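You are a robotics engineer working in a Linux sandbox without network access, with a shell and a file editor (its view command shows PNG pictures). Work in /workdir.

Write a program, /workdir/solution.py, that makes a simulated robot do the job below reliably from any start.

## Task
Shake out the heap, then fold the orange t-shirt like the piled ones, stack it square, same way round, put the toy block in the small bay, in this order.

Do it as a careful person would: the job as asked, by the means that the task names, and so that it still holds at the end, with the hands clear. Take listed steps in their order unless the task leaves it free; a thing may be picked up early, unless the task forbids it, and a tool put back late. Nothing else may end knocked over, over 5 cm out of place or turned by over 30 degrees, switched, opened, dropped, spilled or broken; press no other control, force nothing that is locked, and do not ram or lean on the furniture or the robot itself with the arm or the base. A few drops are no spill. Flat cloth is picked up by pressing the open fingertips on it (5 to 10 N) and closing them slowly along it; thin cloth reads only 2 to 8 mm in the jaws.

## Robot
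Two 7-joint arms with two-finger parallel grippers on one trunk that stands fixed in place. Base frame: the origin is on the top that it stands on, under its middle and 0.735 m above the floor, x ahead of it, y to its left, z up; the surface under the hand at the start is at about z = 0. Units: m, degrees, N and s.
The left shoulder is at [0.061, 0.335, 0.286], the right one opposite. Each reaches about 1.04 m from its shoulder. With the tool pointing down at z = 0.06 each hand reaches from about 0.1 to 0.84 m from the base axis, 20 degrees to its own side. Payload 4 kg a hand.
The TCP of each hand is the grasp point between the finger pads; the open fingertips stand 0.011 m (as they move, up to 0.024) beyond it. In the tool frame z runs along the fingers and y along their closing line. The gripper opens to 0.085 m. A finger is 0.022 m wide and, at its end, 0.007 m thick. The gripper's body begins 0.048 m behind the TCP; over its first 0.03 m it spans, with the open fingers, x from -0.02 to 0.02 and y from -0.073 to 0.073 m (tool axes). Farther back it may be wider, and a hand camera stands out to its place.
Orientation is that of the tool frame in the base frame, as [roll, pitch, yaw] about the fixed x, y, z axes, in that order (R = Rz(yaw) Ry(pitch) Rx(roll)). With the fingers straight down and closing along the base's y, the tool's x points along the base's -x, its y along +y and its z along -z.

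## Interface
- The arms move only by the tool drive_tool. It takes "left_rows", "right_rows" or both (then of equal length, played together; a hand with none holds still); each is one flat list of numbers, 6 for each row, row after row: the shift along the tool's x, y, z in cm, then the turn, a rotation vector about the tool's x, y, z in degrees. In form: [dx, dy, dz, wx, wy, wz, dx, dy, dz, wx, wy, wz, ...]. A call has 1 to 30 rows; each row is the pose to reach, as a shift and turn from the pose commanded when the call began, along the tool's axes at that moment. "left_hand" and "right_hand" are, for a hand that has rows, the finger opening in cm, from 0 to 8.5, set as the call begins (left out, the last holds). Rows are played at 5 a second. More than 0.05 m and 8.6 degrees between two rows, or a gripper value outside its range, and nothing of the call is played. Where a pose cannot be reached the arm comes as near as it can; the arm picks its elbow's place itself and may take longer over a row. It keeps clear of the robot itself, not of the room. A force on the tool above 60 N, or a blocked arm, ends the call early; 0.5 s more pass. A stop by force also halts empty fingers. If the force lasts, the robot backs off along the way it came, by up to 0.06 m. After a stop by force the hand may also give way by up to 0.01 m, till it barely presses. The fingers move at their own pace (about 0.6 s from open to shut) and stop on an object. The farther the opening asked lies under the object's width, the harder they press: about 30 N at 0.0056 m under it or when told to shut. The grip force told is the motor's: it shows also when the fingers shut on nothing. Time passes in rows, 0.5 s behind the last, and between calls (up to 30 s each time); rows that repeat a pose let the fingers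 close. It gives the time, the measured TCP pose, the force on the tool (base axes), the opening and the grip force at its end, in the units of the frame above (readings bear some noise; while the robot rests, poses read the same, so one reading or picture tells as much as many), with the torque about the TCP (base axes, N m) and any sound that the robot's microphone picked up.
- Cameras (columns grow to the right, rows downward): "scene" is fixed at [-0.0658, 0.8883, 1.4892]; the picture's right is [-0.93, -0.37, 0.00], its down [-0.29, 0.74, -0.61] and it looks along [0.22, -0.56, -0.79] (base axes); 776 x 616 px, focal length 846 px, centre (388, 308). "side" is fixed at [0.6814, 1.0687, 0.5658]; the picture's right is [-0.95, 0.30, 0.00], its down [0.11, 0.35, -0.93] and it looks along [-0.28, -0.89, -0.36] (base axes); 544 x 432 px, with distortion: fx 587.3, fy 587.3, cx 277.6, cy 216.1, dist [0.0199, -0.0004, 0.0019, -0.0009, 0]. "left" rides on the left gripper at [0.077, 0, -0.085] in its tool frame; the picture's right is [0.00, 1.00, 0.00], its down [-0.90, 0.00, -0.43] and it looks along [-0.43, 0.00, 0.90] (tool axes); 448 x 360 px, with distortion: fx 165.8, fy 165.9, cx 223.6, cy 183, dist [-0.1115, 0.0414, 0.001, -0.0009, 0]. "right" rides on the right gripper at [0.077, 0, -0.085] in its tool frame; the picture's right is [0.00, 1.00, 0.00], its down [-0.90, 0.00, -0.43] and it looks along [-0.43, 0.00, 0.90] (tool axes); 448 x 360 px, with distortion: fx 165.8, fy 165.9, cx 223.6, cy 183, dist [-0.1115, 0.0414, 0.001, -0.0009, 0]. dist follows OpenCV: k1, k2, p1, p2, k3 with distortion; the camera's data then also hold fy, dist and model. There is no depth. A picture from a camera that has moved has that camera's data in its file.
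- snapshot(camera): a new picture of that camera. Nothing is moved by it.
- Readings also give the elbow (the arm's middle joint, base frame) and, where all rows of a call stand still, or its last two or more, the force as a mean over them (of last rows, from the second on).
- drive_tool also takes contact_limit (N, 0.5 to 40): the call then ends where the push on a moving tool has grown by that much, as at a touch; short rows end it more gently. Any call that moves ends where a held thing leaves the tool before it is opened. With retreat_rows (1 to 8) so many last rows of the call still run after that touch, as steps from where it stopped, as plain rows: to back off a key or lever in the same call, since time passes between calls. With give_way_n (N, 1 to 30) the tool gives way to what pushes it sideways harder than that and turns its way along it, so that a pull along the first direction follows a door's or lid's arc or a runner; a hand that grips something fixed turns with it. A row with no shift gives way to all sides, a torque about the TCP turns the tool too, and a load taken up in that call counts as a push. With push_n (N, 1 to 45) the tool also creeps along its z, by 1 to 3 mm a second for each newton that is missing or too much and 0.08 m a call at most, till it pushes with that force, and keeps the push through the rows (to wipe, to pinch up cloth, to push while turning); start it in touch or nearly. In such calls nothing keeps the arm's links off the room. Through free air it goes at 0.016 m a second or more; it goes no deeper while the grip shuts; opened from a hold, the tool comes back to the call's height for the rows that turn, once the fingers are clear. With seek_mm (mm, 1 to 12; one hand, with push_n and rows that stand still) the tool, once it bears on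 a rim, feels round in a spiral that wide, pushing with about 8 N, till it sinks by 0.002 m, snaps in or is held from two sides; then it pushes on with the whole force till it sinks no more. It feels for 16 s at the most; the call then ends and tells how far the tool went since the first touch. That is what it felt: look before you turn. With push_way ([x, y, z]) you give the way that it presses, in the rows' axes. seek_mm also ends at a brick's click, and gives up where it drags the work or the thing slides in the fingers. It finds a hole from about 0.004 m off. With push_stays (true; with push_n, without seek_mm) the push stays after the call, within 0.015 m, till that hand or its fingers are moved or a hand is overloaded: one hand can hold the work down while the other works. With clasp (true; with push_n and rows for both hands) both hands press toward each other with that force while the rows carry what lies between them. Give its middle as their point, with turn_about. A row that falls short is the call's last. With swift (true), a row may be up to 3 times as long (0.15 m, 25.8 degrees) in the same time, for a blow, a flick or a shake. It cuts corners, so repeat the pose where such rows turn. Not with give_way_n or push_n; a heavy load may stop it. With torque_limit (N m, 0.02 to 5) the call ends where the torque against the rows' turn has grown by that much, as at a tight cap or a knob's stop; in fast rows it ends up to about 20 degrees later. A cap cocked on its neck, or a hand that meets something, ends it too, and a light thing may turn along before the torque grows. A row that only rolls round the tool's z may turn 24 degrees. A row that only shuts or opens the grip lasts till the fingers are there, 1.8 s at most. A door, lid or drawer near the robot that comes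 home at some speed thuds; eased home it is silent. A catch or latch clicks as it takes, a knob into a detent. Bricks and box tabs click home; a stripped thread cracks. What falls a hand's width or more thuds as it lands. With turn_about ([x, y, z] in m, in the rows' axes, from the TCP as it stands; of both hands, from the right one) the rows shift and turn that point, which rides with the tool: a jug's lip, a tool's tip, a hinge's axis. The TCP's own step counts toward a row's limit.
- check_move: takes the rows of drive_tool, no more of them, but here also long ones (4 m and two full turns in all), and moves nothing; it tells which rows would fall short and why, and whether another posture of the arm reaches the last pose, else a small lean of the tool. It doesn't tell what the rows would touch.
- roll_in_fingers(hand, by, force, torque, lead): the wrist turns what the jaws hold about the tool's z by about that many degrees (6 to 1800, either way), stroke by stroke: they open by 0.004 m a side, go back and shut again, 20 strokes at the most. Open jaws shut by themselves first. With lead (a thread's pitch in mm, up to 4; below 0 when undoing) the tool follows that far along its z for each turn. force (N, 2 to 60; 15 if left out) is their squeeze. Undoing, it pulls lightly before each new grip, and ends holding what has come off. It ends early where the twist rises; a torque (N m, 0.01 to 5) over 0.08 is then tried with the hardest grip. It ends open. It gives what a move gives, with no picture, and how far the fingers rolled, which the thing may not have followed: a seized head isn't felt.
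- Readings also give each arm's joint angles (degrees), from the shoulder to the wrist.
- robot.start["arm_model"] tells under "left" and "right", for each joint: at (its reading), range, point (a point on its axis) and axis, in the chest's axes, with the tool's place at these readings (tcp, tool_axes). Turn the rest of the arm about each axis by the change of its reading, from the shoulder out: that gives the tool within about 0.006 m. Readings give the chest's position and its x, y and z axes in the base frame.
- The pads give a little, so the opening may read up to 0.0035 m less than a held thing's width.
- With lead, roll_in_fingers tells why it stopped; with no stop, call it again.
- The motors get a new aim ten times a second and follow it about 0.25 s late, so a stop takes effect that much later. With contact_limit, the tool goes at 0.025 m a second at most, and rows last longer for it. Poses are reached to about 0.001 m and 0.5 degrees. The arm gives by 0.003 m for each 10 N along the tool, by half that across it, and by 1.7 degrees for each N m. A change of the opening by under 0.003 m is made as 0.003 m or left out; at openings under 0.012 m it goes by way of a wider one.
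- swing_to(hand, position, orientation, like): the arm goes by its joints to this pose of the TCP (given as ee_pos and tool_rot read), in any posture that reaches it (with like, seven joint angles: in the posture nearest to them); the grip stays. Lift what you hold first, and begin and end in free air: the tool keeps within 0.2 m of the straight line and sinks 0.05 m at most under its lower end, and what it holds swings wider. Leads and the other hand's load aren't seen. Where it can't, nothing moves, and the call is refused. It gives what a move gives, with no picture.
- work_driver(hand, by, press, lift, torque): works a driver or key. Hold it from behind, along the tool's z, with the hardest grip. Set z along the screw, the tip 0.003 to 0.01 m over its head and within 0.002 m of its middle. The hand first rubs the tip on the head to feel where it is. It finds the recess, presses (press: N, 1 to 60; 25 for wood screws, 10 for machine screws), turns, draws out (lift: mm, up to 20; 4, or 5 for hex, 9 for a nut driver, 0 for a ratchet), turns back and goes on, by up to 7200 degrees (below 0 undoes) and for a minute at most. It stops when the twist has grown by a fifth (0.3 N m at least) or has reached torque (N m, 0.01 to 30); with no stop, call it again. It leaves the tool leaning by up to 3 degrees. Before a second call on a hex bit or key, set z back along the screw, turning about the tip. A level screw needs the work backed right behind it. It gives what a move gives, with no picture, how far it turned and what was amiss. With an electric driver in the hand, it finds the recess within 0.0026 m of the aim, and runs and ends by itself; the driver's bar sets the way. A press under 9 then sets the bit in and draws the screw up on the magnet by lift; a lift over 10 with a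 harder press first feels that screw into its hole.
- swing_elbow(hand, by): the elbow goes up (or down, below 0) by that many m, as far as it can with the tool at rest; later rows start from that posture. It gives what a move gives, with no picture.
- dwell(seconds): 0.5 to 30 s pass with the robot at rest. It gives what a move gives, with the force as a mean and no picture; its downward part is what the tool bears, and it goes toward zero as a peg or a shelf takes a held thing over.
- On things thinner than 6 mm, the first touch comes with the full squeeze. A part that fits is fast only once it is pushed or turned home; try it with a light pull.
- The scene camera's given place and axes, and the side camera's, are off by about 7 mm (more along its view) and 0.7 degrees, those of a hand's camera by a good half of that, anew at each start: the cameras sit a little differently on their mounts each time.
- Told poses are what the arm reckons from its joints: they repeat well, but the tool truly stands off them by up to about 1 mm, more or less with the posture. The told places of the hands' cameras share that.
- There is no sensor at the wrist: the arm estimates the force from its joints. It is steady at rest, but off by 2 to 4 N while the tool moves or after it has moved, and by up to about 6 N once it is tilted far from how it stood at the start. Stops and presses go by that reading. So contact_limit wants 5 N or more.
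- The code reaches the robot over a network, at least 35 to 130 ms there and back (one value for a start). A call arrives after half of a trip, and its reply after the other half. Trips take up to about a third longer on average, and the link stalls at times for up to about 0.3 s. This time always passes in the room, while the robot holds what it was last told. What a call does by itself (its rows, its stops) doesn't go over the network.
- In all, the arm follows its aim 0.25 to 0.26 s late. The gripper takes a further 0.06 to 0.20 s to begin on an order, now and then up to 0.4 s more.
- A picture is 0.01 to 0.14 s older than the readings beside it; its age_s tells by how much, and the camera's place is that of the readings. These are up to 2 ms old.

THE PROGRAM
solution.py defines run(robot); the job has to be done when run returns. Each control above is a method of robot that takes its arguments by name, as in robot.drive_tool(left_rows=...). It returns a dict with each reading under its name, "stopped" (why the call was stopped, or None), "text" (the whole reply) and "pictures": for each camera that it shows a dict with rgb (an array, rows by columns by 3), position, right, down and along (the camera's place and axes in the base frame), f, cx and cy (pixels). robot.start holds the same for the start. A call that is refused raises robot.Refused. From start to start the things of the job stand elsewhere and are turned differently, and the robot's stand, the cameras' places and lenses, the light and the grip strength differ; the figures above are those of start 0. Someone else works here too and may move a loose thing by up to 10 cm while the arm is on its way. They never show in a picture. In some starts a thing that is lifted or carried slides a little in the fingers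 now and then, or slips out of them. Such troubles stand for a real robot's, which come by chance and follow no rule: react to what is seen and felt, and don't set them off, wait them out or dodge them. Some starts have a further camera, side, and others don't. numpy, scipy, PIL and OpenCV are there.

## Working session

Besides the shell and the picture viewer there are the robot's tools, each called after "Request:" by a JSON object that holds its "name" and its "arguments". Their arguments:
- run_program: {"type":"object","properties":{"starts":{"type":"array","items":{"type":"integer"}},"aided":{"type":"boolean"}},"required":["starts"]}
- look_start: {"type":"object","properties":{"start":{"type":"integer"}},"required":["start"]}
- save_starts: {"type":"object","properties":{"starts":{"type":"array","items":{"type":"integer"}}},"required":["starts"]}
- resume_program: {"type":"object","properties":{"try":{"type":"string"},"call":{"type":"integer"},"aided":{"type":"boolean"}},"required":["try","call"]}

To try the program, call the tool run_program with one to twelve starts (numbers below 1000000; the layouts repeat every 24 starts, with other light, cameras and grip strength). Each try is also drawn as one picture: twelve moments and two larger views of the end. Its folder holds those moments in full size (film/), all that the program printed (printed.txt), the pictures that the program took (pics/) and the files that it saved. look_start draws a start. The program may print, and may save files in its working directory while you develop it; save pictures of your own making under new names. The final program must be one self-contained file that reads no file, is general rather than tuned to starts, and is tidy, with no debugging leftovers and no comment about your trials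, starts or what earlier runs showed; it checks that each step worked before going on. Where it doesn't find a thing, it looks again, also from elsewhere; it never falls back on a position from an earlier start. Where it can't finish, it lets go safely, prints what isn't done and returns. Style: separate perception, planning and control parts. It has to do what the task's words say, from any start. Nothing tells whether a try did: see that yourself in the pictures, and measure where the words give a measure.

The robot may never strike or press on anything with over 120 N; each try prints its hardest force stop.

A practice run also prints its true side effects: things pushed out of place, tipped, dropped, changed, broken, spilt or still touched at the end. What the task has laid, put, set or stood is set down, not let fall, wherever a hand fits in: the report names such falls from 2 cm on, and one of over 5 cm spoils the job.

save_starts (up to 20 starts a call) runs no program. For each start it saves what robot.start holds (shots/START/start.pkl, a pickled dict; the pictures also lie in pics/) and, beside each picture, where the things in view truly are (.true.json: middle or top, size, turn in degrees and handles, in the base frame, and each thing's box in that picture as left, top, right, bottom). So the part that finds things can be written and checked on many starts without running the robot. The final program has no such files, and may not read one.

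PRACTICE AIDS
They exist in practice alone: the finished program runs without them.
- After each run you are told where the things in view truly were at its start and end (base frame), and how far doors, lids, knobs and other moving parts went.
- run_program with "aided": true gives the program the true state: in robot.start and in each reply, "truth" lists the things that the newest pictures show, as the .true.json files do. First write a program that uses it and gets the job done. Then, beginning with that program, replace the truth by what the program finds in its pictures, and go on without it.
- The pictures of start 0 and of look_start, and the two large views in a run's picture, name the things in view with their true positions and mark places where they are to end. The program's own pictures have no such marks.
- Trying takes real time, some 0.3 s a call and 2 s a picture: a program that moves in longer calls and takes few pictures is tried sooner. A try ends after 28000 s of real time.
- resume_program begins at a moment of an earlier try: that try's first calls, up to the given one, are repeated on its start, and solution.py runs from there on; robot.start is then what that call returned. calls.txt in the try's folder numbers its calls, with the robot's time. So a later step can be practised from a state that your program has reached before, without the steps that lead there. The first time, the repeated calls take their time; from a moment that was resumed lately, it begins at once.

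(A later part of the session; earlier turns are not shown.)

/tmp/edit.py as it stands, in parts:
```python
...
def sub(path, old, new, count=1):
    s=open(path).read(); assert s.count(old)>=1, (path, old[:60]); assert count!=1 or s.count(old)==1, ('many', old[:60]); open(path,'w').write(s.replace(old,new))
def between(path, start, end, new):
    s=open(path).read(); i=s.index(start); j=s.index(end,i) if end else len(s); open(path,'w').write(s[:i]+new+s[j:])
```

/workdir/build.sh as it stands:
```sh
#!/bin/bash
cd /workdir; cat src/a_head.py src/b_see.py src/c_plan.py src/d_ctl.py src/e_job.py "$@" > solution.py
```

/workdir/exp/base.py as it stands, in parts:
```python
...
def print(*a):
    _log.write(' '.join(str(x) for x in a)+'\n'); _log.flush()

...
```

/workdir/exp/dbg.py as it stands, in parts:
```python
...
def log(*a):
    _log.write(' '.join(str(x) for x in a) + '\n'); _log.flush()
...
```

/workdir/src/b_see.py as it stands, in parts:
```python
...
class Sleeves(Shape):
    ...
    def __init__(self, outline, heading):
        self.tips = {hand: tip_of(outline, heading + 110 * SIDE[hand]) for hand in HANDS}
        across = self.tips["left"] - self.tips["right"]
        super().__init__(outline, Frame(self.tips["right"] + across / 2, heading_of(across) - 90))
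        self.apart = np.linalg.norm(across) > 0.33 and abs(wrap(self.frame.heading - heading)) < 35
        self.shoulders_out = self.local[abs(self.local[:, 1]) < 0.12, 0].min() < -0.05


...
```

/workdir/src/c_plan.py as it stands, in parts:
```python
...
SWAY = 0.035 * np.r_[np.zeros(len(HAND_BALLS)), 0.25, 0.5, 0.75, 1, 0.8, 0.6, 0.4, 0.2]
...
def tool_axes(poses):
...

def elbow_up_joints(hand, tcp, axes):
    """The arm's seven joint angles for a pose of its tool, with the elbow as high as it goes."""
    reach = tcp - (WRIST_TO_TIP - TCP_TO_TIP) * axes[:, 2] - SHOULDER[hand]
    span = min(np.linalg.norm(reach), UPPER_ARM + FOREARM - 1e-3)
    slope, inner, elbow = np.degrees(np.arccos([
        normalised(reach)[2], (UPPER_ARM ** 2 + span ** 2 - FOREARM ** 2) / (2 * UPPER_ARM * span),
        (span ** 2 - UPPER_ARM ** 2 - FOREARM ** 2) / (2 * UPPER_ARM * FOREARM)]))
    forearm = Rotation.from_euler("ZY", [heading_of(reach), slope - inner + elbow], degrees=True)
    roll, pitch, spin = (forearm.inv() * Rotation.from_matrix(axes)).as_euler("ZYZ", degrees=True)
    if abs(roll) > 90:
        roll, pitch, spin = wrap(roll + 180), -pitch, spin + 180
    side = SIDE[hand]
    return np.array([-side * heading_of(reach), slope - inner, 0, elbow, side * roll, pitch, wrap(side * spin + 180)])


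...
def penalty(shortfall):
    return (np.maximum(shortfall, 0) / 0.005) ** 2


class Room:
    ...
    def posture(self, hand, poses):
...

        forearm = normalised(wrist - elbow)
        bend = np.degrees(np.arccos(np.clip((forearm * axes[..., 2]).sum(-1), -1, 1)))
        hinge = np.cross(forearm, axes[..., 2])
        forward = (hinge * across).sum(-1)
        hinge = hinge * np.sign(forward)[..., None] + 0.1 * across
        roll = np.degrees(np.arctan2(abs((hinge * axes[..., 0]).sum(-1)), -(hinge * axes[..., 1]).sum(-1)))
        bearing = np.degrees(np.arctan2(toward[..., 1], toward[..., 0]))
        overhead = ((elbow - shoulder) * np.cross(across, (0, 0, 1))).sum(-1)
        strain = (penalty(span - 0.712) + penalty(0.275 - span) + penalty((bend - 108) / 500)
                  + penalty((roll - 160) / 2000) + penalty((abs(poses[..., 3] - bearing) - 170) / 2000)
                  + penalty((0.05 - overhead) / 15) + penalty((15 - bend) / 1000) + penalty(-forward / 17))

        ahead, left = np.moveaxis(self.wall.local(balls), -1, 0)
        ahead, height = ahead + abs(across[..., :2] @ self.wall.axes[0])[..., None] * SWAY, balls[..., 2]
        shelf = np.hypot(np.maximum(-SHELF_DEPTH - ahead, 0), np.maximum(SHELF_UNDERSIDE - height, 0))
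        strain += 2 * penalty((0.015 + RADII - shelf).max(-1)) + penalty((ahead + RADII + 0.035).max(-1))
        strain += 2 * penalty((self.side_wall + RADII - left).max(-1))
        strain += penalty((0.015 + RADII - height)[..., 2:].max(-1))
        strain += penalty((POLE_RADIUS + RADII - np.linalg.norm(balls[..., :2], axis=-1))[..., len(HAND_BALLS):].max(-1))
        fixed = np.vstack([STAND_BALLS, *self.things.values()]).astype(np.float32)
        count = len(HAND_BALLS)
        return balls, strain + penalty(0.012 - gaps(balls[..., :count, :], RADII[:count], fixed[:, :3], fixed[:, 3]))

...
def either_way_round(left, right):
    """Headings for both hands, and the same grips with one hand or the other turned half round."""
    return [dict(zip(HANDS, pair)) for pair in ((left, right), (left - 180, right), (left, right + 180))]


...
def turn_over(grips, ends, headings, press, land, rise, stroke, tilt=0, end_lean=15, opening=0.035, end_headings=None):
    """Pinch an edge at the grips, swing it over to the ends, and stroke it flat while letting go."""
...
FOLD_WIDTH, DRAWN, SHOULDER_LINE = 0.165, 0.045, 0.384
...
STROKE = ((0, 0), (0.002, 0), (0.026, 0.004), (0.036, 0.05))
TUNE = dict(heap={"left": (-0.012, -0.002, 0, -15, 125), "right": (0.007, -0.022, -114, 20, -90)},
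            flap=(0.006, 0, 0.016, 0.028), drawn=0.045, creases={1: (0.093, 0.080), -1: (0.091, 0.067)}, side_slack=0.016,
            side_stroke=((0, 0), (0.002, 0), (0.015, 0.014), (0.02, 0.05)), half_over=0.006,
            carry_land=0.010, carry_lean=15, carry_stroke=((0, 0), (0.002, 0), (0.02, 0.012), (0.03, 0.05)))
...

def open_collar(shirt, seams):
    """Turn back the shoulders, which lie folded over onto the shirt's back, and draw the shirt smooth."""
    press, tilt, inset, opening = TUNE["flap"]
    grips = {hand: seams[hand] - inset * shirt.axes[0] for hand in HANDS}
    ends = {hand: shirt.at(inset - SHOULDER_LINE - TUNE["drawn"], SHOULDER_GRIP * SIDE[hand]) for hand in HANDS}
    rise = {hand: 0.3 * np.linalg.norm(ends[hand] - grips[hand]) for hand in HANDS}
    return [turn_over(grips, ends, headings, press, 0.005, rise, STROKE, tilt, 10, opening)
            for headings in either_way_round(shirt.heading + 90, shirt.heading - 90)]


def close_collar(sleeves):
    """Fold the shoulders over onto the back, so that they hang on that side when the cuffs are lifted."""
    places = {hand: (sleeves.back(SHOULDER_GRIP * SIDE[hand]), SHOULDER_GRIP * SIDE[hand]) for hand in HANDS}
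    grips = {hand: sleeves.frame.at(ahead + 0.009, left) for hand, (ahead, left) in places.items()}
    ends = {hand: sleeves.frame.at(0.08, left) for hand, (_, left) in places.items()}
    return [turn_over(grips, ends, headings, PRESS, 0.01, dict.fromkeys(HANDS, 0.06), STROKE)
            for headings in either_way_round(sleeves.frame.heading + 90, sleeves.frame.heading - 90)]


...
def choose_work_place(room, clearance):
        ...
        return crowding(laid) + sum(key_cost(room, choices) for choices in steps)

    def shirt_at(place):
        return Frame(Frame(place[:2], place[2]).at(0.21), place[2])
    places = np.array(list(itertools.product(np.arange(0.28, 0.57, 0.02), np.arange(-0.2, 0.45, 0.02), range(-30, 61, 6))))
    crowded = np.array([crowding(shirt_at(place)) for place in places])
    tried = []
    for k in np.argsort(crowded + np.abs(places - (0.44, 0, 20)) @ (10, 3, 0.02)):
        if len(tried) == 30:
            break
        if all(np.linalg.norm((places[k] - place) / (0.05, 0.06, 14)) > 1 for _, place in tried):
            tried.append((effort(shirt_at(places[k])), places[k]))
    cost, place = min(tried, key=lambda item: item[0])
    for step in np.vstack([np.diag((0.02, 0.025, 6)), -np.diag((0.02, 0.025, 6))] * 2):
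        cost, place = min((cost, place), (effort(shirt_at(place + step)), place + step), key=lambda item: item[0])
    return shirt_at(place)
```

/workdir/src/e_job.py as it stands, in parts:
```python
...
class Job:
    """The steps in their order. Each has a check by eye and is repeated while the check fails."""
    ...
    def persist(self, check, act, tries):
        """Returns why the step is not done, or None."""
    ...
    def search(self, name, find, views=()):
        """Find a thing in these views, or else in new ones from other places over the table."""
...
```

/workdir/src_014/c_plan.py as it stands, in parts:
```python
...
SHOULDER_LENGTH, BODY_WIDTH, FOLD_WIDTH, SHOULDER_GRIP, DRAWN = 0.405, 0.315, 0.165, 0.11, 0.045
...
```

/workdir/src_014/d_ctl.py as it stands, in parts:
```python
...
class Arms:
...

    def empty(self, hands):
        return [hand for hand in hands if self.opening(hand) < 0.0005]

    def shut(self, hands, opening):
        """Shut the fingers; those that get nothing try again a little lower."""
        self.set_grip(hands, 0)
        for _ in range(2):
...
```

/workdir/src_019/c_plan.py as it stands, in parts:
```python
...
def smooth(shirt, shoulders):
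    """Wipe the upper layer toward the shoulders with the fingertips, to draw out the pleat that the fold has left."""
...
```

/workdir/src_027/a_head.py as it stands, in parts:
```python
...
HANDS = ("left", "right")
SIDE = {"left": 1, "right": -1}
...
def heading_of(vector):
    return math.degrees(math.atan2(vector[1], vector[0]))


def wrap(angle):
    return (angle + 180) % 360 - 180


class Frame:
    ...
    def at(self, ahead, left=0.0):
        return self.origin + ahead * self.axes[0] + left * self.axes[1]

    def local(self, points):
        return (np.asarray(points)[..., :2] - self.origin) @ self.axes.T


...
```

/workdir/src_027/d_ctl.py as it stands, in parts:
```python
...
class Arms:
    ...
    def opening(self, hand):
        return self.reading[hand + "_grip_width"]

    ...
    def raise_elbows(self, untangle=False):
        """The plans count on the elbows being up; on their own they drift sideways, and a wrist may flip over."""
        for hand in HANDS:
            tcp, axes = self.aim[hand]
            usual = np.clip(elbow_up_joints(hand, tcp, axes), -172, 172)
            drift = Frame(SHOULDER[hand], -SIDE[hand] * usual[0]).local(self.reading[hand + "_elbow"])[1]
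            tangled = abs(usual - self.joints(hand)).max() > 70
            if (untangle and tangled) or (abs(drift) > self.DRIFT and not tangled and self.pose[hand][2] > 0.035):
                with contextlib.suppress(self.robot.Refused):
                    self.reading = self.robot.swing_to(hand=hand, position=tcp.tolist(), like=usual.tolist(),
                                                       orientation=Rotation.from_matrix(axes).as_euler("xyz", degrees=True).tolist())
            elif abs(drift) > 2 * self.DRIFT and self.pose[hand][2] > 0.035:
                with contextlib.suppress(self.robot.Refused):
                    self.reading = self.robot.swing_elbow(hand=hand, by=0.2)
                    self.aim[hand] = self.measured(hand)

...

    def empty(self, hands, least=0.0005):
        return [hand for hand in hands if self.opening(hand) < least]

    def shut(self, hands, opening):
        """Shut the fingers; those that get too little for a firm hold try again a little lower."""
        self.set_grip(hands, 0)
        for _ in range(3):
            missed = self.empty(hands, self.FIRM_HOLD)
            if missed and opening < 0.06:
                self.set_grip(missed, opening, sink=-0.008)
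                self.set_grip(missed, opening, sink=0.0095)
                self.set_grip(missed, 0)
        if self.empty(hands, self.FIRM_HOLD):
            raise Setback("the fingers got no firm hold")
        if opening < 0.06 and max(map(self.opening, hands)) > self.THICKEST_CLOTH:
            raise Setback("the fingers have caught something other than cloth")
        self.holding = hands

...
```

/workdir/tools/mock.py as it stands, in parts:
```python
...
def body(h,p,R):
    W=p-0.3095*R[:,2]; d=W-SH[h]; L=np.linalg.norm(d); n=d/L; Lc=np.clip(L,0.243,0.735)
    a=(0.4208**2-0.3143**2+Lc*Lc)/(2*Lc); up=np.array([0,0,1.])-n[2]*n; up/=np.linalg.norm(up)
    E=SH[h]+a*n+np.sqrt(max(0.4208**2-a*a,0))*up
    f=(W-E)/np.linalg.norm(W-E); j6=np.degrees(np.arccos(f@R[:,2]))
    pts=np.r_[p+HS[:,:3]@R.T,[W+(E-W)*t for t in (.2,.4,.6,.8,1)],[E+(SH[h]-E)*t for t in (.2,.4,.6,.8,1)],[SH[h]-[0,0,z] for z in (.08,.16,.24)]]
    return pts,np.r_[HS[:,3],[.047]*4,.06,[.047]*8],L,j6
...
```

View /workdir/out/place_before.png

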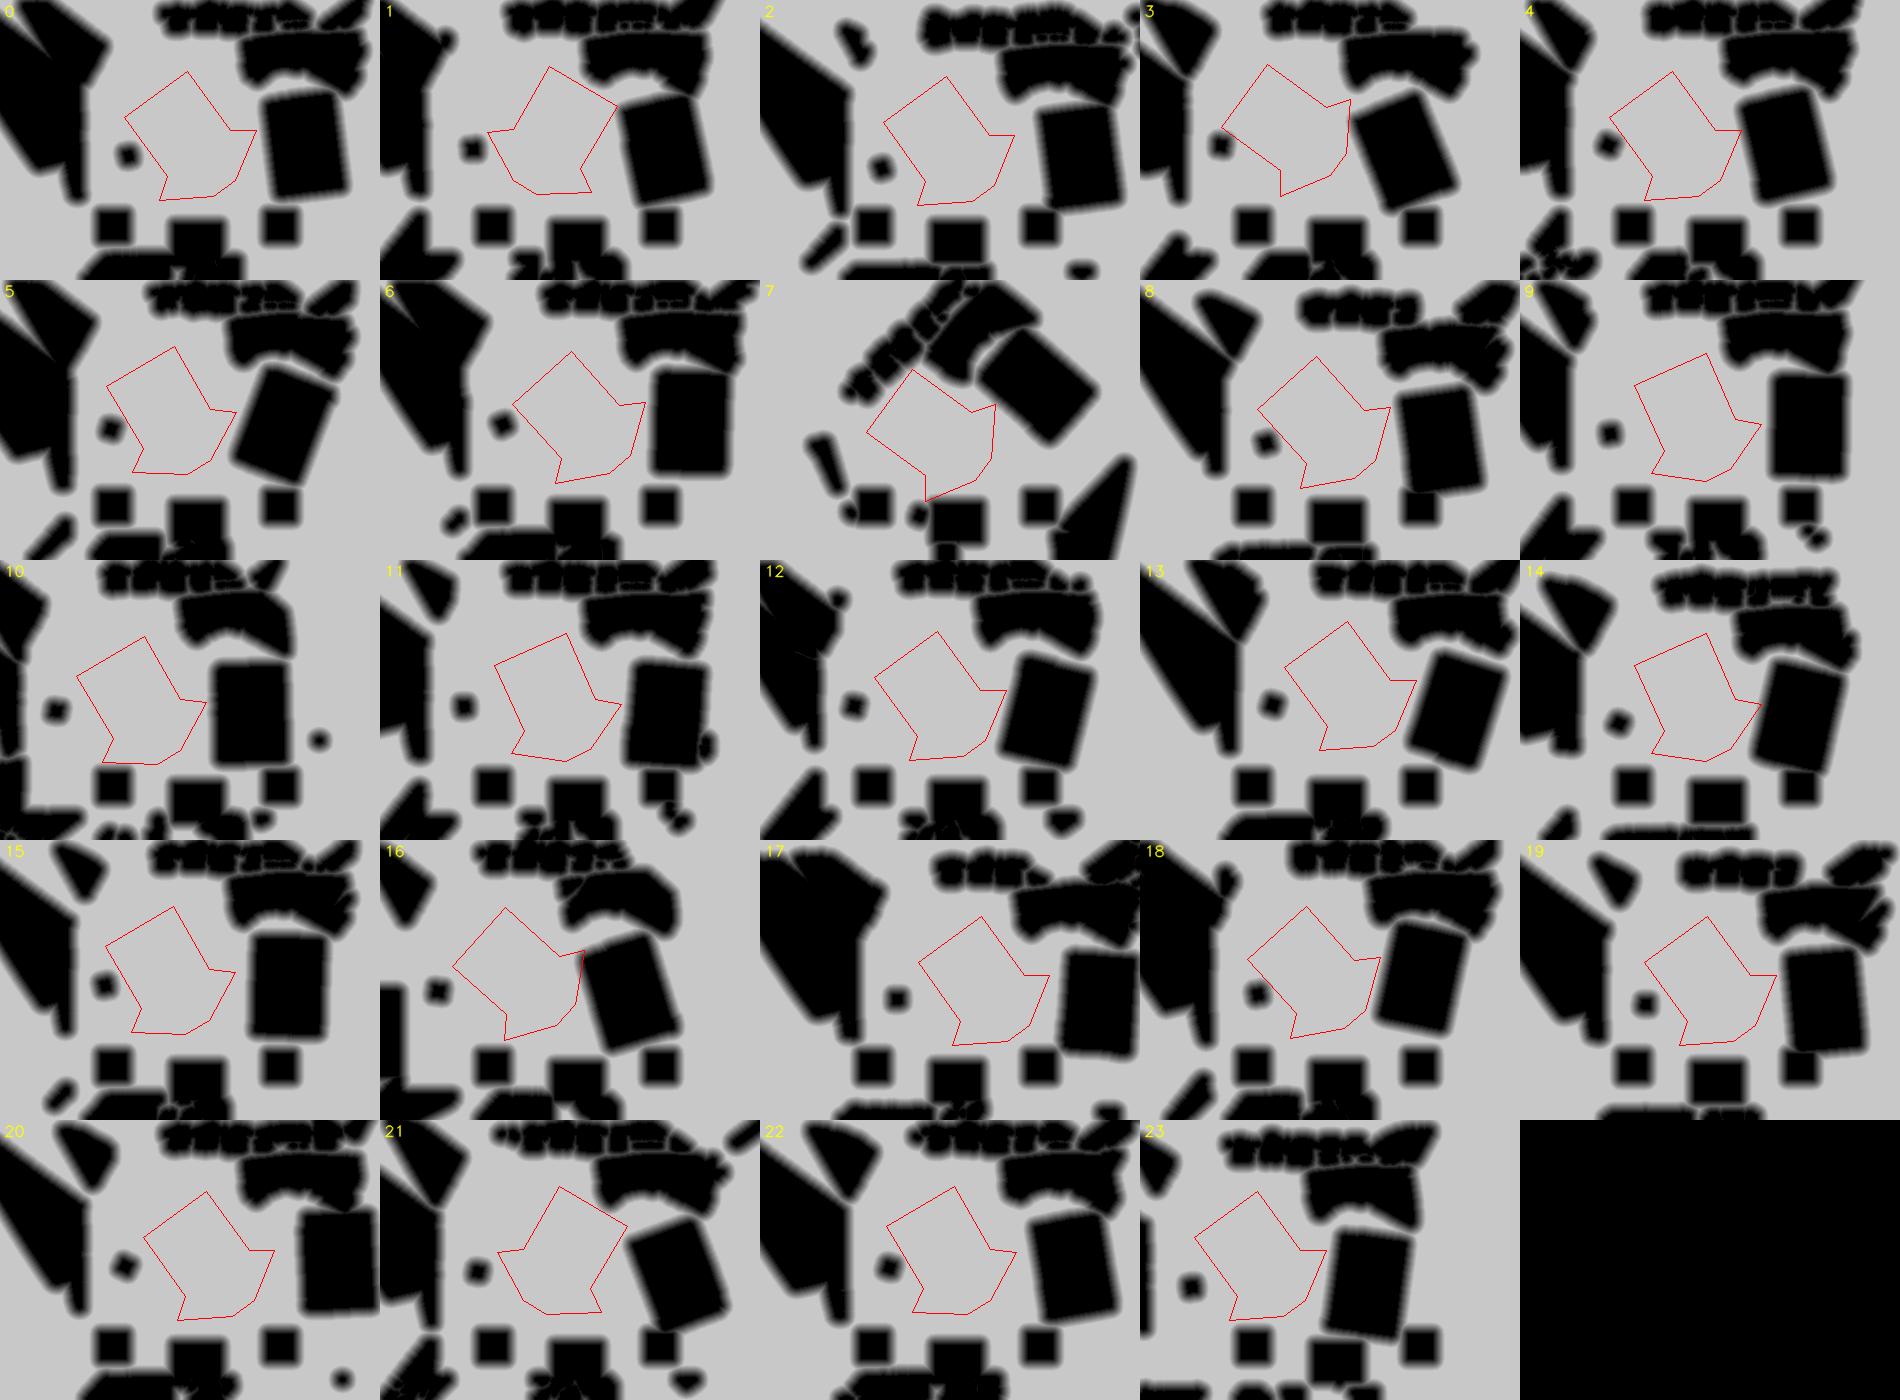

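```bash
cd /workdir && cp -r src src_028 && cat > /tmp/e.py <<'EOF'
exec(open('/tmp/edit.py').read())
P,B,C,J='src/c_plan.py','src/b_see.py','src/d_ctl.py','src/e_job.py'
sub(P,'''        overhead = ((elbow''','''        wound = abs(poses[..., 3] - bearing)
        overhead = ((elbow''')
sub(P,'penalty((abs(poses[..., 3] - bearing) - 170) / 2000)','penalty((wound - 170) / 2000)')
sub(P,'penalty(-forward / 17))','penalty((0.05 - forward) / 12))')
sub(P,'''        ahead, height = ahead + abs(across[..., :2] @ self.wall.axes[0])[..., None] * SWAY, balls[..., 2]
''','''        sway = abs(across[..., :2] @ self.wall.axes[0]) * np.maximum(1, (wound - 155) / 12)
        ahead, height = ahead + sway[..., None] * SWAY, balls[..., 2]
''')
sub(P,'''def elbow_up_joints(hand, tcp, axes):
    """The arm's seven joint angles for a pose of its tool, with the elbow as high as it goes."""''','''def elbow_up_joints(hand, tcp, axes, heading):
    """The arm's seven joint angles for a pose of its tool, with the elbow as high as it goes."""''')
sub(P,'''    side = SIDE[hand]
    return np.array([-side * heading_of(reach), slope - inner, 0, elbow, side * roll, pitch, wrap(side * spin + 180)])''','''    side, wound = SIDE[hand], heading_of(reach) - heading
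    spin = wound + wrap(spin + 180 - wound)
    return np.array([-side * heading_of(reach), slope - inner, 0, elbow, side * roll, pitch, side * spin])''')
sub(C,'elbow_up_joints(hand, tcp, axes), -172','elbow_up_joints(hand, tcp, axes, self.pose[hand][3]), -172')
sub(C,'''    def empty(self, hands, least=0.0005):
        return [hand for hand in hands if self.opening(hand) < least]
''','''    def empty(self, hands):
        return [hand for hand in hands if self.opening(hand) < 0.0005]

    def loose(self, hands):
        return [hand for hand in hands if self.opening(hand) < self.FIRM_HOLD or self.reading[hand + "_gripper_force"] < 1.5]
''')
sub(C,'self.empty(hands, self.FIRM_HOLD)','self.loose(hands)',0)
sub(B,'''        self.shoulders_out = self.local[abs(self.local[:, 1]) < 0.12, 0].min() < -0.05
''','''        body = self.local[abs(self.local[:, 1]) < 0.12, 0]
        self.shoulders_out = body.min() < -0.05 and body.max() > 0.18
''')
sub(P,'creases={1: (0.093, 0.080), -1: (0.091, 0.067)}','creases={1: (0.090, 0.078), -1: (0.089, 0.075)}')
sub(P,'if len(tried) == 30:','if len(tried) == 45:')
EOF
python /tmp/e.py && sed -i 's/r\[h+._grip_width.\]=s.w\[h\]/r[h+"_grip_width"]=s.w[h]; r[h+"_gripper_force"]=20/' tools/mock2.py && grep -n "elbow_up_joints" -r tools exp src | cut -c1-120; ./build.sh exp/dbg.py exp/vary0.py; python - <<'EOF'
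import sys; sys.path.insert(0,'/workdir')
from tools.s import *
S=mod()
for hand in S.HANDS:
  for pose in ([0.43,0.3356*S.SIDE[hand],0.34,-179,0,0],[0.43,0.3356*S.SIDE[hand],0.34,179,0,0],[0.59,0.298,0.33,88,0,-8],[0.58,0.06,0.33,-91,10,8],[0.43,0.3356*S.SIDE[hand],0.34,-185,0,0]):
    pose=np.array(pose,float); ax=S.tool_axes(pose); print(hand,pose[3],np.rint(S.elbow_up_joints(hand,pose[:3]-0.024*ax[:,2],ax,pose[3])))
EOF
python -m tools.place 3 4 7 10 16 23 14 1 21 18
```

```text
src/d_ctl.py:55:            usual = np.clip(elbow_up_joints(hand, tcp, axes, self.pose[hand][3]), -172, 172)
src/c_plan.py:51:def elbow_up_joints(hand, tcp, axes, heading):
3 | [0.56 0.37] 54 [28  1 28  1 35  1] clear 16 19s
4 | [0.59 0.3 ] 36 [16  3 15  1 25  6] clear 17 18s
7 | [0.48 0.2 ] 48 [52  4 36  4 55  7] clear 0 21s
10 | [0.62 0.34] 30 [18  4 18  3 57  4] clear 35 19s
16 | [0.58 0.39] 48 [32  2 26  2 59  4] clear 0 18s
23 | [0.57 0.44] 36 [23  7 35  4 73 10] clear 0 19s
14 | [0.61 0.19] 24 [22  2 17  1  2  4] clear 11 19s
1 | [ 0.62 -0.03] -30 [16  3  7  1  6  1] clear 16 18s
21 | [ 0.6  -0.07] -30 [13  3  7  6  1  1] clear 29 19s
18 | [0.6  0.24] 42 [23  1  9  1  1  1] clear 16 18sTraceback (most recent call last):
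  File "<stdin>", line 6, in <module>
AttributeError: 'types.SimpleNamespace' object has no attribute 'tool_axes'
```

```bash
cd /workdir && python - <<'EOF'
import sys; sys.path.insert(0,'/workdir')
from tools.s import *
S=mod(('a_head','b_see','c_plan'))
for hand in S.HANDS:
  for pose in ([0.43,0.3356*S.SIDE[hand],0.34,-179,0,0],[0.43,0.3356*S.SIDE[hand],0.34,179,0,0],[0.59,0.298,0.33,88,0,-8],[0.58,0.06,0.33,-91,10,8],[0.43,0.3356*S.SIDE[hand],0.34,-185,0,0]):
    pose=np.array(pose,float); ax=S.tool_axes(pose); print(hand,pose[3],np.rint(S.elbow_up_joints(hand,pose[:3]-0.024*ax[:,2],ax,pose[3])))
EOF
python -m tools.mock2 3 4 7 10 16 23 2>&1 | grep -v "^The shirt"; tail -22 tools/mock2.py
```

```text
left -179.0 [ -0.   8.   0.  88.  -0.  85. 179.]
left 179.0 [  -0.    8.    0.   88.    0.   85. -179.]
left 88.0 [ -1.  31.   0.  57.  -8.  92. -87.]
left -91.0 [35. 36.  0. 48. 12. 92. 57.]
left -185.0 [ -0.   8.   0.  88.  -0.  85. 185.]
right -179.0 [  -0.    8.    0.   88.   -0.   85. -179.]
right 179.0 [ -0.   8.   0.  88.  -0.  85. 179.]
right 88.0 [ 52.  64.   0.   6.   5. 116.  38.]
right -91.0 [  37.   39.    0.   43.   -0.   85. -128.]
right -185.0 [  -0.    8.    0.   88.    0.   85. -185.]
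3 ['laid [0.632 0.305] 24.0 pile true [ 0.39  -0.246] 23.0 '] side:11 side:15 s6:2 [] t=165 23s
4 ['laid [0.612 0.285] 24.0 pile true [ 0.417 -0.256] 15.0 '] side:10 s6:2 [] t=164 23s
7 ['laid [0.55  0.223] 36.0 pile true [ 0.563 -0.292] 50.0 '] heap:1 side:11 side:9 s5:2 [] t=198 26s
10 ['laid [0.583 0.41 ] 54.0 pile true [ 0.38  -0.205] 3.0 '] side:9 side:9 s6:2 [] t=176 25s
16 ['laid [0.581 0.416] 48.0 pile true [ 0.384 -0.187] 19.0 '] side:14 side:9 s6:2 [] t=166 25s
23 ['laid [0.57  0.423] 36.0 pile true [ 0.342 -0.122] -7.0 '] side:5 side:13 [] t=171 25s
        for h,r in rows.items():
            assert 1<=len(r)<=30; s.rows+=len(r)/2
            r=np.r_[np.zeros((1,6)),r]; k=3 if swift else 1
            assert np.linalg.norm(np.diff(r[:,:3],axis=0),axis=1).max()<5*k,'step'
            q=Rot.from_rotvec(r[:,3:],degrees=True); assert np.degrees((q[:-1].inv()*q[1:]).magnitude()).max()<8.6*k,'turn'
            p,R=s.pose[h]; s.pose[h]=(p+R@r[-1,:3]/100,R@q[-1].as_matrix())
        s.t+=0.3+0.2*len(r); return s.reply()
    def check_move(s,**k): return dict(text='every row is in reach')
    def dwell(s,seconds): s.t+=seconds; return s.reply()
    def swing_elbow(s,**k): return s.reply()
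    def swing_to(s,**k): return s.reply()
def go(k,path='/workdir/solution.py'):
    d=f'/tmp/mock_start{k}'; os.makedirs(d,exist_ok=True); os.chdir(d)
    m=Mock(k%24); runpy.run_path(path)['run'](m); os.chdir('/workdir'); return m
if __name__=='__main__':
    for k in map(int,sys.argv[1:]):
        t=time.time()
        try: m=go(k); err='t=%.0f'%m.t
        except Exception as e:
            import traceback; err=traceback.format_exc()[-500:]
        L=open(f'/tmp/mock_start{k}/log.txt').read().split('\n')
        print(k,[l[l.index('laid'):l.index('pile err')] for l in L if l.startswith('= survey')],' '.join(l.split()[0]+':'+l.split()[-1] for l in L if ' strain' in l and int(l.split()[-1])<int(l.split()[-3])),[l[:90] for l in L if l.startswith(('SETB','CRASH'))],err,'%.0fs'%(time.time()-t),flush=True)
```

```bash
cd /workdir && cat > tools/pinches.py <<'EOF'
"""python -m tools.pinches RUN..: openings at each flap pinch and the lie after it"""
import glob,re,sys,numpy as np
for run in sys.argv[1:]:
  for f in sorted(glob.glob('/workdir/runs/%s_start*/log.txt'%run)):
    L=open(f).read().split('\n'); tag=''; got={'left':[],'right':[]}; after=''; n=int(f.split('start')[1].split('/')[0]); before=''
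    for i,l in enumerate(L):
        m=re.match(r'(\w+) strain',l)
        if m: tag=m[1]
        m=re.search(r'drive_tool 1 \{(.*?)\}',l)
        if tag=='flap' and m and re.search(r"_hand': 0(,|$)",m[1]):
            for k,h in enumerate(got):
                if h in m[1]: got[h].append('%.1f'%(1000*float(re.search(r'w (\S+)',L[i+1+k])[1])))
        if l.startswith('= is_spread'):
            if got['left']: after=re.search(r'(True|False).*(len \S+ twist \S+)',l); after=after and after[1]+' '+after[2]; break
            before=re.search(r'len \S+',l); before=before and before[0]
    print(run,n,n%24,before,'L',*got['left'],'R',*got['right'],'|',after)
EOF
python -m tools.pinches 027 028; cat tools/flapsbig.py | head -20
```

```text
027 3752 8 len 0.272 L 0.0 2.4 R 3.5 | True len 0.400 twist -0
027 3775 7 len 0.276 L 2.7 R 2.7 | True len 0.390 twist 1
027 3795 3 len 0.277 L 0.8 1.9 R 3.2 | True len 0.406 twist 3
027 3832 16 len 0.280 L 2.0 R 2.9 | True len 0.392 twist 4
027 3846 6 len 0.283 L 0.0 2.1 R 3.6 | True len 0.402 twist 1
027 3882 18 len 0.282 L 2.4 R 3.2 | True len 0.400 twist 4
027 3889 1 len 0.283 L 4.1 R 3.2 | True len 0.409 twist 0
027 3928 16 len 0.277 L 2.4 R 2.4 | True len 0.404 twist 2
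027 3943 7 len 0.276 L 1.9 R 3.2 | True len 0.395 twist 3
027 3963 3 len 0.279 L 2.1 R 3.2 | True len 0.391 twist 1
027 3992 8 len 0.280 L 0.3 0.0 3.3 R 2.3 | True len 0.388 twist 2
027 4014 6 len 0.276 L 2.4 R 2.4 | True len 0.390 twist 3
028 4039 7 len 0.277 L 2.0 R 2.4 | True len 0.400 twist 0
028 4079 23 len 0.270 L 2.4 R 2.7 | True len 0.384 twist 4
028 4082 2 len 0.282 L 0.8 0.0 2.0 R 3.6 | True len 0.394 twist -0
028 4120 16 len 0.273 L 0.0 1.1 2.4 R 3.3 | True len 0.396 twist 3
028 4145 17 len 0.279 L 2.7 R 2.4 | True len 0.393 twist 2
028 4155 3 None L R | 
028 4180 4 len 0.280 L 0.0 1.7 R 1.9 | False len 0.326 twist 4
028 4205 5 len 0.275 L 2.0 R 3.6 | True len 0.396 twist 1
028 4236 12 len 0.276 L 2.4 R 3.2 | True len 0.397 twist -0
028 4256 8 len 0.284 L 0.0 2.4 R 1.9 | True len 0.385 twist -1
028 4292 20 len 0.281 L 2.1 R 2.3 | True len 0.404 twist -1
028 4317 21 len 0.279 L 2.4 R 3.2 | True len 0.400 twist -0
"""python -m tools.flaps16 RUN: the look before and after each flap"""
from tools.s import *
from tools.stages import fused
import re
S=mod(); ims=[]; res=0.0016
for d in dirs(int(sys.argv[1])):
    n=d.split('start')[-1]
    if sys.argv[2:] and n not in sys.argv[2:]: continue
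    last=None; pend=None; row=[]
    for l in open(d+'/log.txt'):
        if ' snap ' in l: name=l.split()[-1].split('_')[0]
        m=re.match(r'= is_spread (\w+) \[(.*?)\] (\S+) w (\S+) len (\S+)',l)
        if m:
            F=S.Frame(np.array(m[2].split(),float),float(m[3])); cur=(name,F,m[5])
            if pend:
                for (t,F,L),h,c in ((last,0.34,-0.16),(cur,0.44,-0.21)):
                    pass
                a=fused(d,last[0],(0.2,0.56),res,0.006,last[1].heading+180,last[1].at(-0.23)); b=fused(d,cur[0],(0.24,0.56),res,0.006,cur[1].heading+180,cur[1].at(-0.32))
                o=np.vstack([a,b]); cv2.putText(o,'%s %s %s>%s'%(n,pend,last[2],cur[2]),(2,11),0,0.4,(0,0,255),1); row.append(o); pend=None
            last=cur
```

```bash
cd /workdir && sed -n 20,40p tools/flapsbig.py; cat tools/flapsort.py
```

```text
            last=cur
        if l.startswith('flap strain'): pend=pend or 'f'
        if l.startswith('FLAP'): pend='F'+l.split()[1]
    ims+=(row+[np.zeros_like(row[0])]*3)[:3] if sys.argv[1]=='16' and row else row
cv2.imwrite('out/a.png',mont(ims,4,1.0,['']*len(ims)))
"""python -m tools.flapsort RUN..: the left shoulder before and after the flap is opened, sorted by outcome"""
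from tools.s import *
from tools.stages import fused
import re,ast
S=mod(); R=[]; res=0.0011
def V(d,tag,cal,hands=S.HANDS): return [S.View(pk(f'{d}/{tag}_{h}.pkl'),0.02,cal[h]) for h in hands]
def top(v,B,z):
    g=S.Grid(B,res); o=cv2.remap(v.camera['rgb'].astype(np.float32),*v.project(np.dstack([g.points,np.full(g.points.shape[:2],z)])),cv2.INTER_CUBIC)
    o=o[:,:,::-1]; k=S.Plan(v,g,z).coloured(S.ORANGE); o=np.clip((o/np.median(o[k][:,2]))**1.5*180,0,255).astype(np.uint8); return g,np.ascontiguousarray(o)
for run in sys.argv[1:]:
  for d in dirs(int(run)):
    n=int(d.split('start')[-1]); L=open(d+'/log.txt').read().split('\n'); txt='\n'.join(L)
    c=re.search(r'cal \[(.*?)\] \[(.*?)\]',txt); cal=dict(zip(S.HANDS,[np.array(x.split(),float)/1000 for x in c.groups()])) if c else None
    for i in [k for k,l in enumerate(L) if l.startswith('flap strain')]:
      try:
        j=[k for k in range(i,len(L)) if "'left_hand': 0, 'right_hand': 0" in L[k]][0]
        P=[np.array(ast.literal_eval(re.search(r'\[.*?\]',L[j+k])[0])) for k in (1,2)]; W=[float(re.search(r' w (\S+)',L[j+k])[1]) for k in (1,2)]
        Fz=[ast.literal_eval(re.findall(r'\[.*?\]',L[j+k])[1])[2] for k in (1,2)]
        looks=[];name=None
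        for k,q in enumerate(L):
            if ' snap ' in q: name=q.split()[-1].split('_')[0]
            m=re.match(r'= is_spread (\w+) \[(.*?)\] (\S+) w (\S+) len (\S+)',q)
            if m: looks.append((k,name,S.Frame(np.array(m[2].split(),float),float(m[3])),float(m[5])))
        _,t0,F0,l0=[x for x in looks if x[0]<i][-1]; _,t1,F1,l1=[x for x in looks if x[0]>i][0]
        sh=S.Shape(S.cloth_outline(V(d,t1,cal),F1.at(-.2),0.004),F1); b=[-1000*sh.back(x) for x in (0.11,0.065,-0.065,-0.11)]
      except Exception as e: print(n,'?',e); continue
      g,a=top(V(d,t0,cal)[0],S.Box(F0.at(-0.23,0.125),F0.heading,0.15,0.2),0.006); r,cc=g.index(P[0][:2]); cv2.circle(a,(int(cc),int(r)),3,(0,255,0),1,cv2.LINE_AA)
      g,o=top(V(d,t1,cal)[0],S.Box(F1.at(-0.36,0.125),F1.heading,0.12,0.2),0.004); im=np.ascontiguousarray(np.vstack([a,o])[:,::-1])
      cv2.putText(im,'%d %d w%.1f f%.0f'%(n,b[1],1000*W[0],Fz[0]),(2,11),0,0.42,(255,255,0),1); R.append((b[1]+b[0],im))
      print(run,n,'grip',np.rint(1000*F0.local(P[0])),np.rint(1000*F0.local(P[1])),'w',W,'fz',Fz,'len',l0,'b',np.rint(b))
R.sort(key=lambda x:x[0]); cv2.imwrite('out/a.png',mont([r[1] for r in R],7,1.0,['']*len(R)))
```

```bash
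cd /workdir && python -m tools.flapsort 028 027 | sed -E 's/ +/ /g'
```

```text
028 4039 grip [-217. 121.] [-179. -97.] w [0.002, 0.0024] fz [1.7, 2.4] len 0.277 b [378. 406. 410. 397.]
028 4079 grip [-209. 121.] [-179. -97.] w [0.0024, 0.0027] fz [0.9, 1.1] len 0.27 b [372. 376. 398. 391.]
028 4082 grip [-214. 126.] [-191. -94.] w [0.0008, 0.0036] fz [0.6, 1.2] len 0.282 b [378. 392. 414. 399.]
028 4120 grip [-211. 121.] [-174. -93.] w [0.0, 0.0033] fz [0.8, 1.2] len 0.273 b [379. 396. 413. 399.]
028 4145 grip [-220. 124.] [-191. -95.] w [0.0027, 0.0024] fz [0.3, 1.1] len 0.279 b [380. 399. 405. 391.]
028 4180 grip [-203. 123.] [-184. -97.] w [0.0, 0.0019] fz [1.2, 1.7] len 0.28 b [299. 311. 345. 346.]
028 4180 grip [-182. 113.] [-162. -108.] w [0.0, 0.0029] fz [-0.6, 1.3] len 0.263 b [370. 377. 408. 396.]
028 4205 grip [-208. 126.] [-179. -93.] w [0.002, 0.0036] fz [2.6, -1.2] len 0.275 b [377. 400. 410. 399.]
028 4236 grip [-214. 123.] [-185. -96.] w [0.0024, 0.0032] fz [-0.1, 3.7] len 0.276 b [386. 400. 410. 389.]
028 4256 grip [-218. 124.] [-191. -94.] w [0.0, 0.0019] fz [-0.4, 1.9] len 0.284 b [377. 393. 399. 391.]
028 4292 grip [-208. 123.] [-182. -97.] w [0.0021, 0.0023] fz [0.8, 1.1] len 0.281 b [387. 408. 415. 400.]
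028 4317 grip [-218. 124.] [-186. -94.] w [0.0024, 0.0032] fz [4.2, 1.9] len 0.279 b [381. 396. 417. 402.]
027 3752 grip [-211. 127.] [-176. -92.] w [0.0, 0.0035] fz [1.9, 2.4] len 0.272 b [388. 411. 407. 392.]
027 3775 grip [-219. 120.] [-181. -99.] w [0.0027, 0.0027] fz [1.5, 0.3] len 0.276 b [372. 381. 410. 398.]
027 3795 grip [-202. 120.] [-194. -100.] w [0.0008, 0.0032] fz [0.8, 0.4] len 0.277 b [388. 421. 408. 395.]
027 3832 grip [-204. 117.] [-203. -102.] w [0.002, 0.0029] fz [2.4, 0.1] len 0.28 b [378. 394. 407. 394.]
027 3846 grip [-213. 126.] [-188. -94.] w [0.0, 0.0036] fz [0.9, 0.6] len 0.283 b [388. 408. 406. 392.]
027 3882 grip [-205. 125.] [-195. -95.] w [0.0024, 0.0032] fz [-0.1, 1.6] len 0.282 b [396. 409. 407. 391.]
027 3889 grip [-213. 123.] [-192. -95.] w [0.0041, 0.0032] fz [0.7, 1.9] len 0.283 b [396. 415. 416. 397.]
027 3928 grip [-210. 121.] [-183. -98.] w [0.0024, 0.0024] fz [0.4, 0.7] len 0.277 b [396. 407. 412. 401.]
027 3943 grip [-212. 120.] [-188. -99.] w [0.0019, 0.0032] fz [3.4, 3.3] len 0.276 b [384. 387. 411. 399.]
027 3963 grip [-218. 122.] [-196. -97.] w [0.0021, 0.0032] fz [0.9, 2.7] len 0.279 b [368. 393. 412. 390.]
027 3992 grip [-213. 126.] [-191. -94.] w [0.0003, 0.0023] fz [1.6, 0.7] len 0.28 b [382. 395. 400. 389.]
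027 4014 grip [-200. 119.] [-192. -100.] w [0.0024, 0.0024] fz [1.7, 2.1] len 0.276 b [384. 403. 393. 389.]/workdir/tools/flapsort.py:9: RuntimeWarning: invalid value encountered in power
  o=o[:,:,::-1]; k=S.Plan(v,g,z).coloured(S.ORANGE); o=np.clip((o/np.median(o[k][:,2]))**1.5*180,0,255).astype(np.uint8); return g,np.ascontiguousarray(o)
/workdir/tools/flapsort.py:9: RuntimeWarning: invalid value encountered in cast
  o=o[:,:,::-1]; k=S.Plan(v,g,z).coloured(S.ORANGE); o=np.clip((o/np.median(o[k][:,2]))**1.5*180,0,255).astype(np.uint8); return g,np.ascontiguousarray(o)
```

View /workdir/out/a.png

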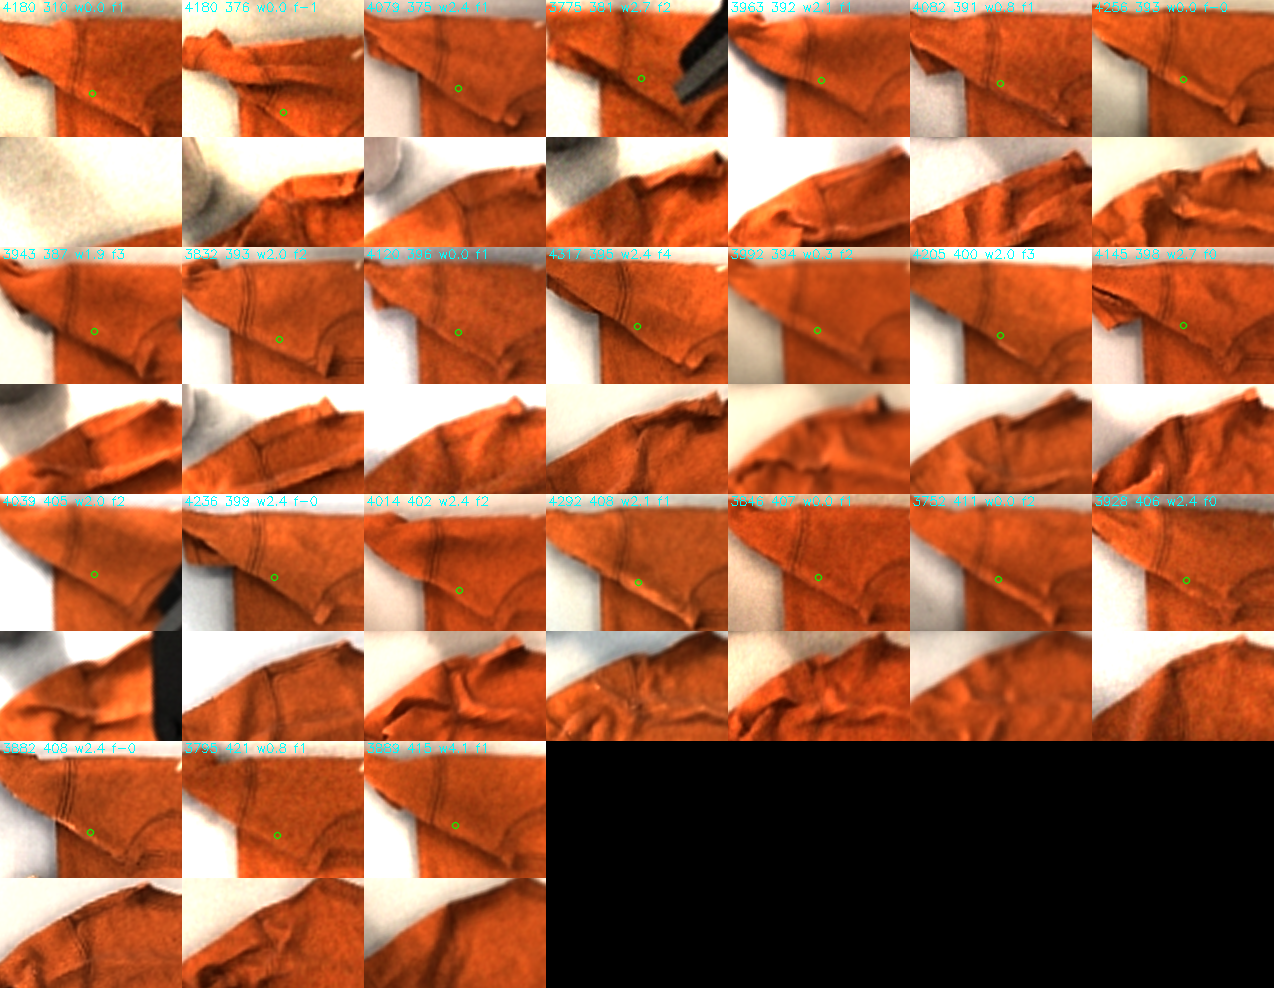

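```bash
cd /workdir && for k in 16 17 18 19 22 23 24; do echo "--- $k"; cut -c1-260 exp/vary$k.py | head -14; done
```

```text
--- 16

FLAPS = [(0.005, 6, 0.006, 0.04, 0), (0.006, 0, 0.018, 0.03, 0), (0.005, 12, 0.004, 0.04, 0), (0.005, 0, 0.014, 0.035, 1),
         (0.006, 6, 0.011, 0.026, 0), (0.003, 0, 0.022, 0.03, 0)]
def VARY(k):
    global K; K = k
def _run(robot):
    job = Job(robot)
    if job.persist(job.is_surveyed, job.survey, 3): return
    flaps = 0
    for step in range(11):
        try:
            TUNE['flap'] = FLAPS[(K + flaps) % 6]
            if job.is_spread():
                if flaps >= 3: break
--- 17

def VARY(k):
    TUNE['flap'] = ((0.006, 0, 0.018, 0.03), (0.006, 0, 0.014, 0.026), (0.006, -6, 0.016, 0.03))[k % 3]
    TUNE['creases'] = ({1: (0.085, 0.087), -1: (0.082, 0.068)}, {1: (0.087, 0.087), -1: (0.086, 0.072)})[k // 6]
--- 18

def VARY(k):
    TUNE['lift'] = (0.22, 0.29)[k % 2]
    TUNE['overhang'], TUNE['carry_pinch'] = ((0.018, (0.003, 12, 0.014, 0.05)), (0.008, (0.003, 12, 0.010, 0.042)), (0.026, (0.003, 12, 0.018, 0.058)))[k // 2 % 3]
--- 19

def VARY(k):
    TUNE['wipe'] = (None, (0.002, 0.05, 0.04), (-0.001, 0.05, 0.04))[k % 3]
    if k % 3: TUNE['drawn'] = 0.025
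    TUNE['creases'], TUNE['cuff_down'] = (({1: (0.088, 0.082), -1: (0.086, 0.062)}, 0.0), ({1: (0.088, 0.082), -1: (0.086, 0.062)}, 0.035))[k // 6]
--- 22

def VARY(k):
    TUNE['cuff_land'] = (0.007, 0.013)[k % 2]
--- 23

def VARY(k):
    if k % 2: TUNE['side_stroke'] = ((0, 0), (0.002, 0), (0.015, 0.014), (0.02, 0.05))
--- 24

def VARY(k):
    inner = fold_side
    if k == 9: globals()['fold_side'] = lambda *a: inner(*a)[6:12]
    if k == 10: globals()['fold_side'] = lambda *a: inner(*a)[12:]
```

```bash
cd /workdir && cat > /tmp/e.py <<'EOF'
exec(open('/tmp/edit.py').read())
P='src/c_plan.py'
between(P,'def open_collar(','def close_collar','''def open_collar(shirt, seams):
    """Turn back the shoulders, which lie folded over onto the shirt's back, and draw the shirt smooth."""
    press, insets, opening = TUNE["flap"]
    grips = {hand: seams[hand] - insets[hand] * shirt.axes[0] for hand in HANDS}
    ends = {hand: shirt.at(insets[hand] - SHOULDER_LINE - DRAWN, SHOULDER_GRIP * SIDE[hand]) for hand in HANDS}
    rise = {hand: 0.3 * np.linalg.norm(ends[hand] - grips[hand]) for hand in HANDS}
    return [turn_over(grips, ends, headings, press, 0.005, rise, STROKE, 0, 10, opening)
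            for headings in either_way_round(shirt.heading + 90, shirt.heading - 90)]


''')
sub(P,'flap=(0.006, 0, 0.016, 0.028), drawn=0.045,','flap=(0.006, {"left": 0.016, "right": 0.016}, 0.028),')
EOF
python /tmp/e.py && cat > exp/vary29.py <<'EOF'

LEFT = [(0.001, 0.009), (0.0015, 0.013), (0.001, 0.005)]
def VARY(k):
    global DEEPER
    DEEPER, TUNE['flap'][1]['left'] = LEFT[k % 3]
_oc = open_collar
def open_collar(*a):
    choices = _oc(*a)
    for beats in choices:
        for b in beats[3:5]: b.ways['left'] = b.ways['left']._replace(z=b.ways['left'].z - DEEPER)
    return choices
def _run(robot):
    job = Job(robot)
    if job.persist(job.is_surveyed, job.survey, 3): return
    job.persist(job.is_spread, job.spread, 2)
EOF
./build.sh exp/dbg.py exp/vary29.py && python -m tools.mock2 3 2>&1 | tail -1; python -c "print([4320+24*k+l for k,l in enumerate([3,7,10,16,23,4,3,14,7,1,18,3])])"
```

```text
3 ['laid [0.632 0.305] 24.0 pile true [ 0.39  -0.246] 23.0 ']  [] t=60 18s
[4323, 4351, 4378, 4408, 4439, 4444, 4467, 4502, 4519, 4537, 4578, 4587]
```

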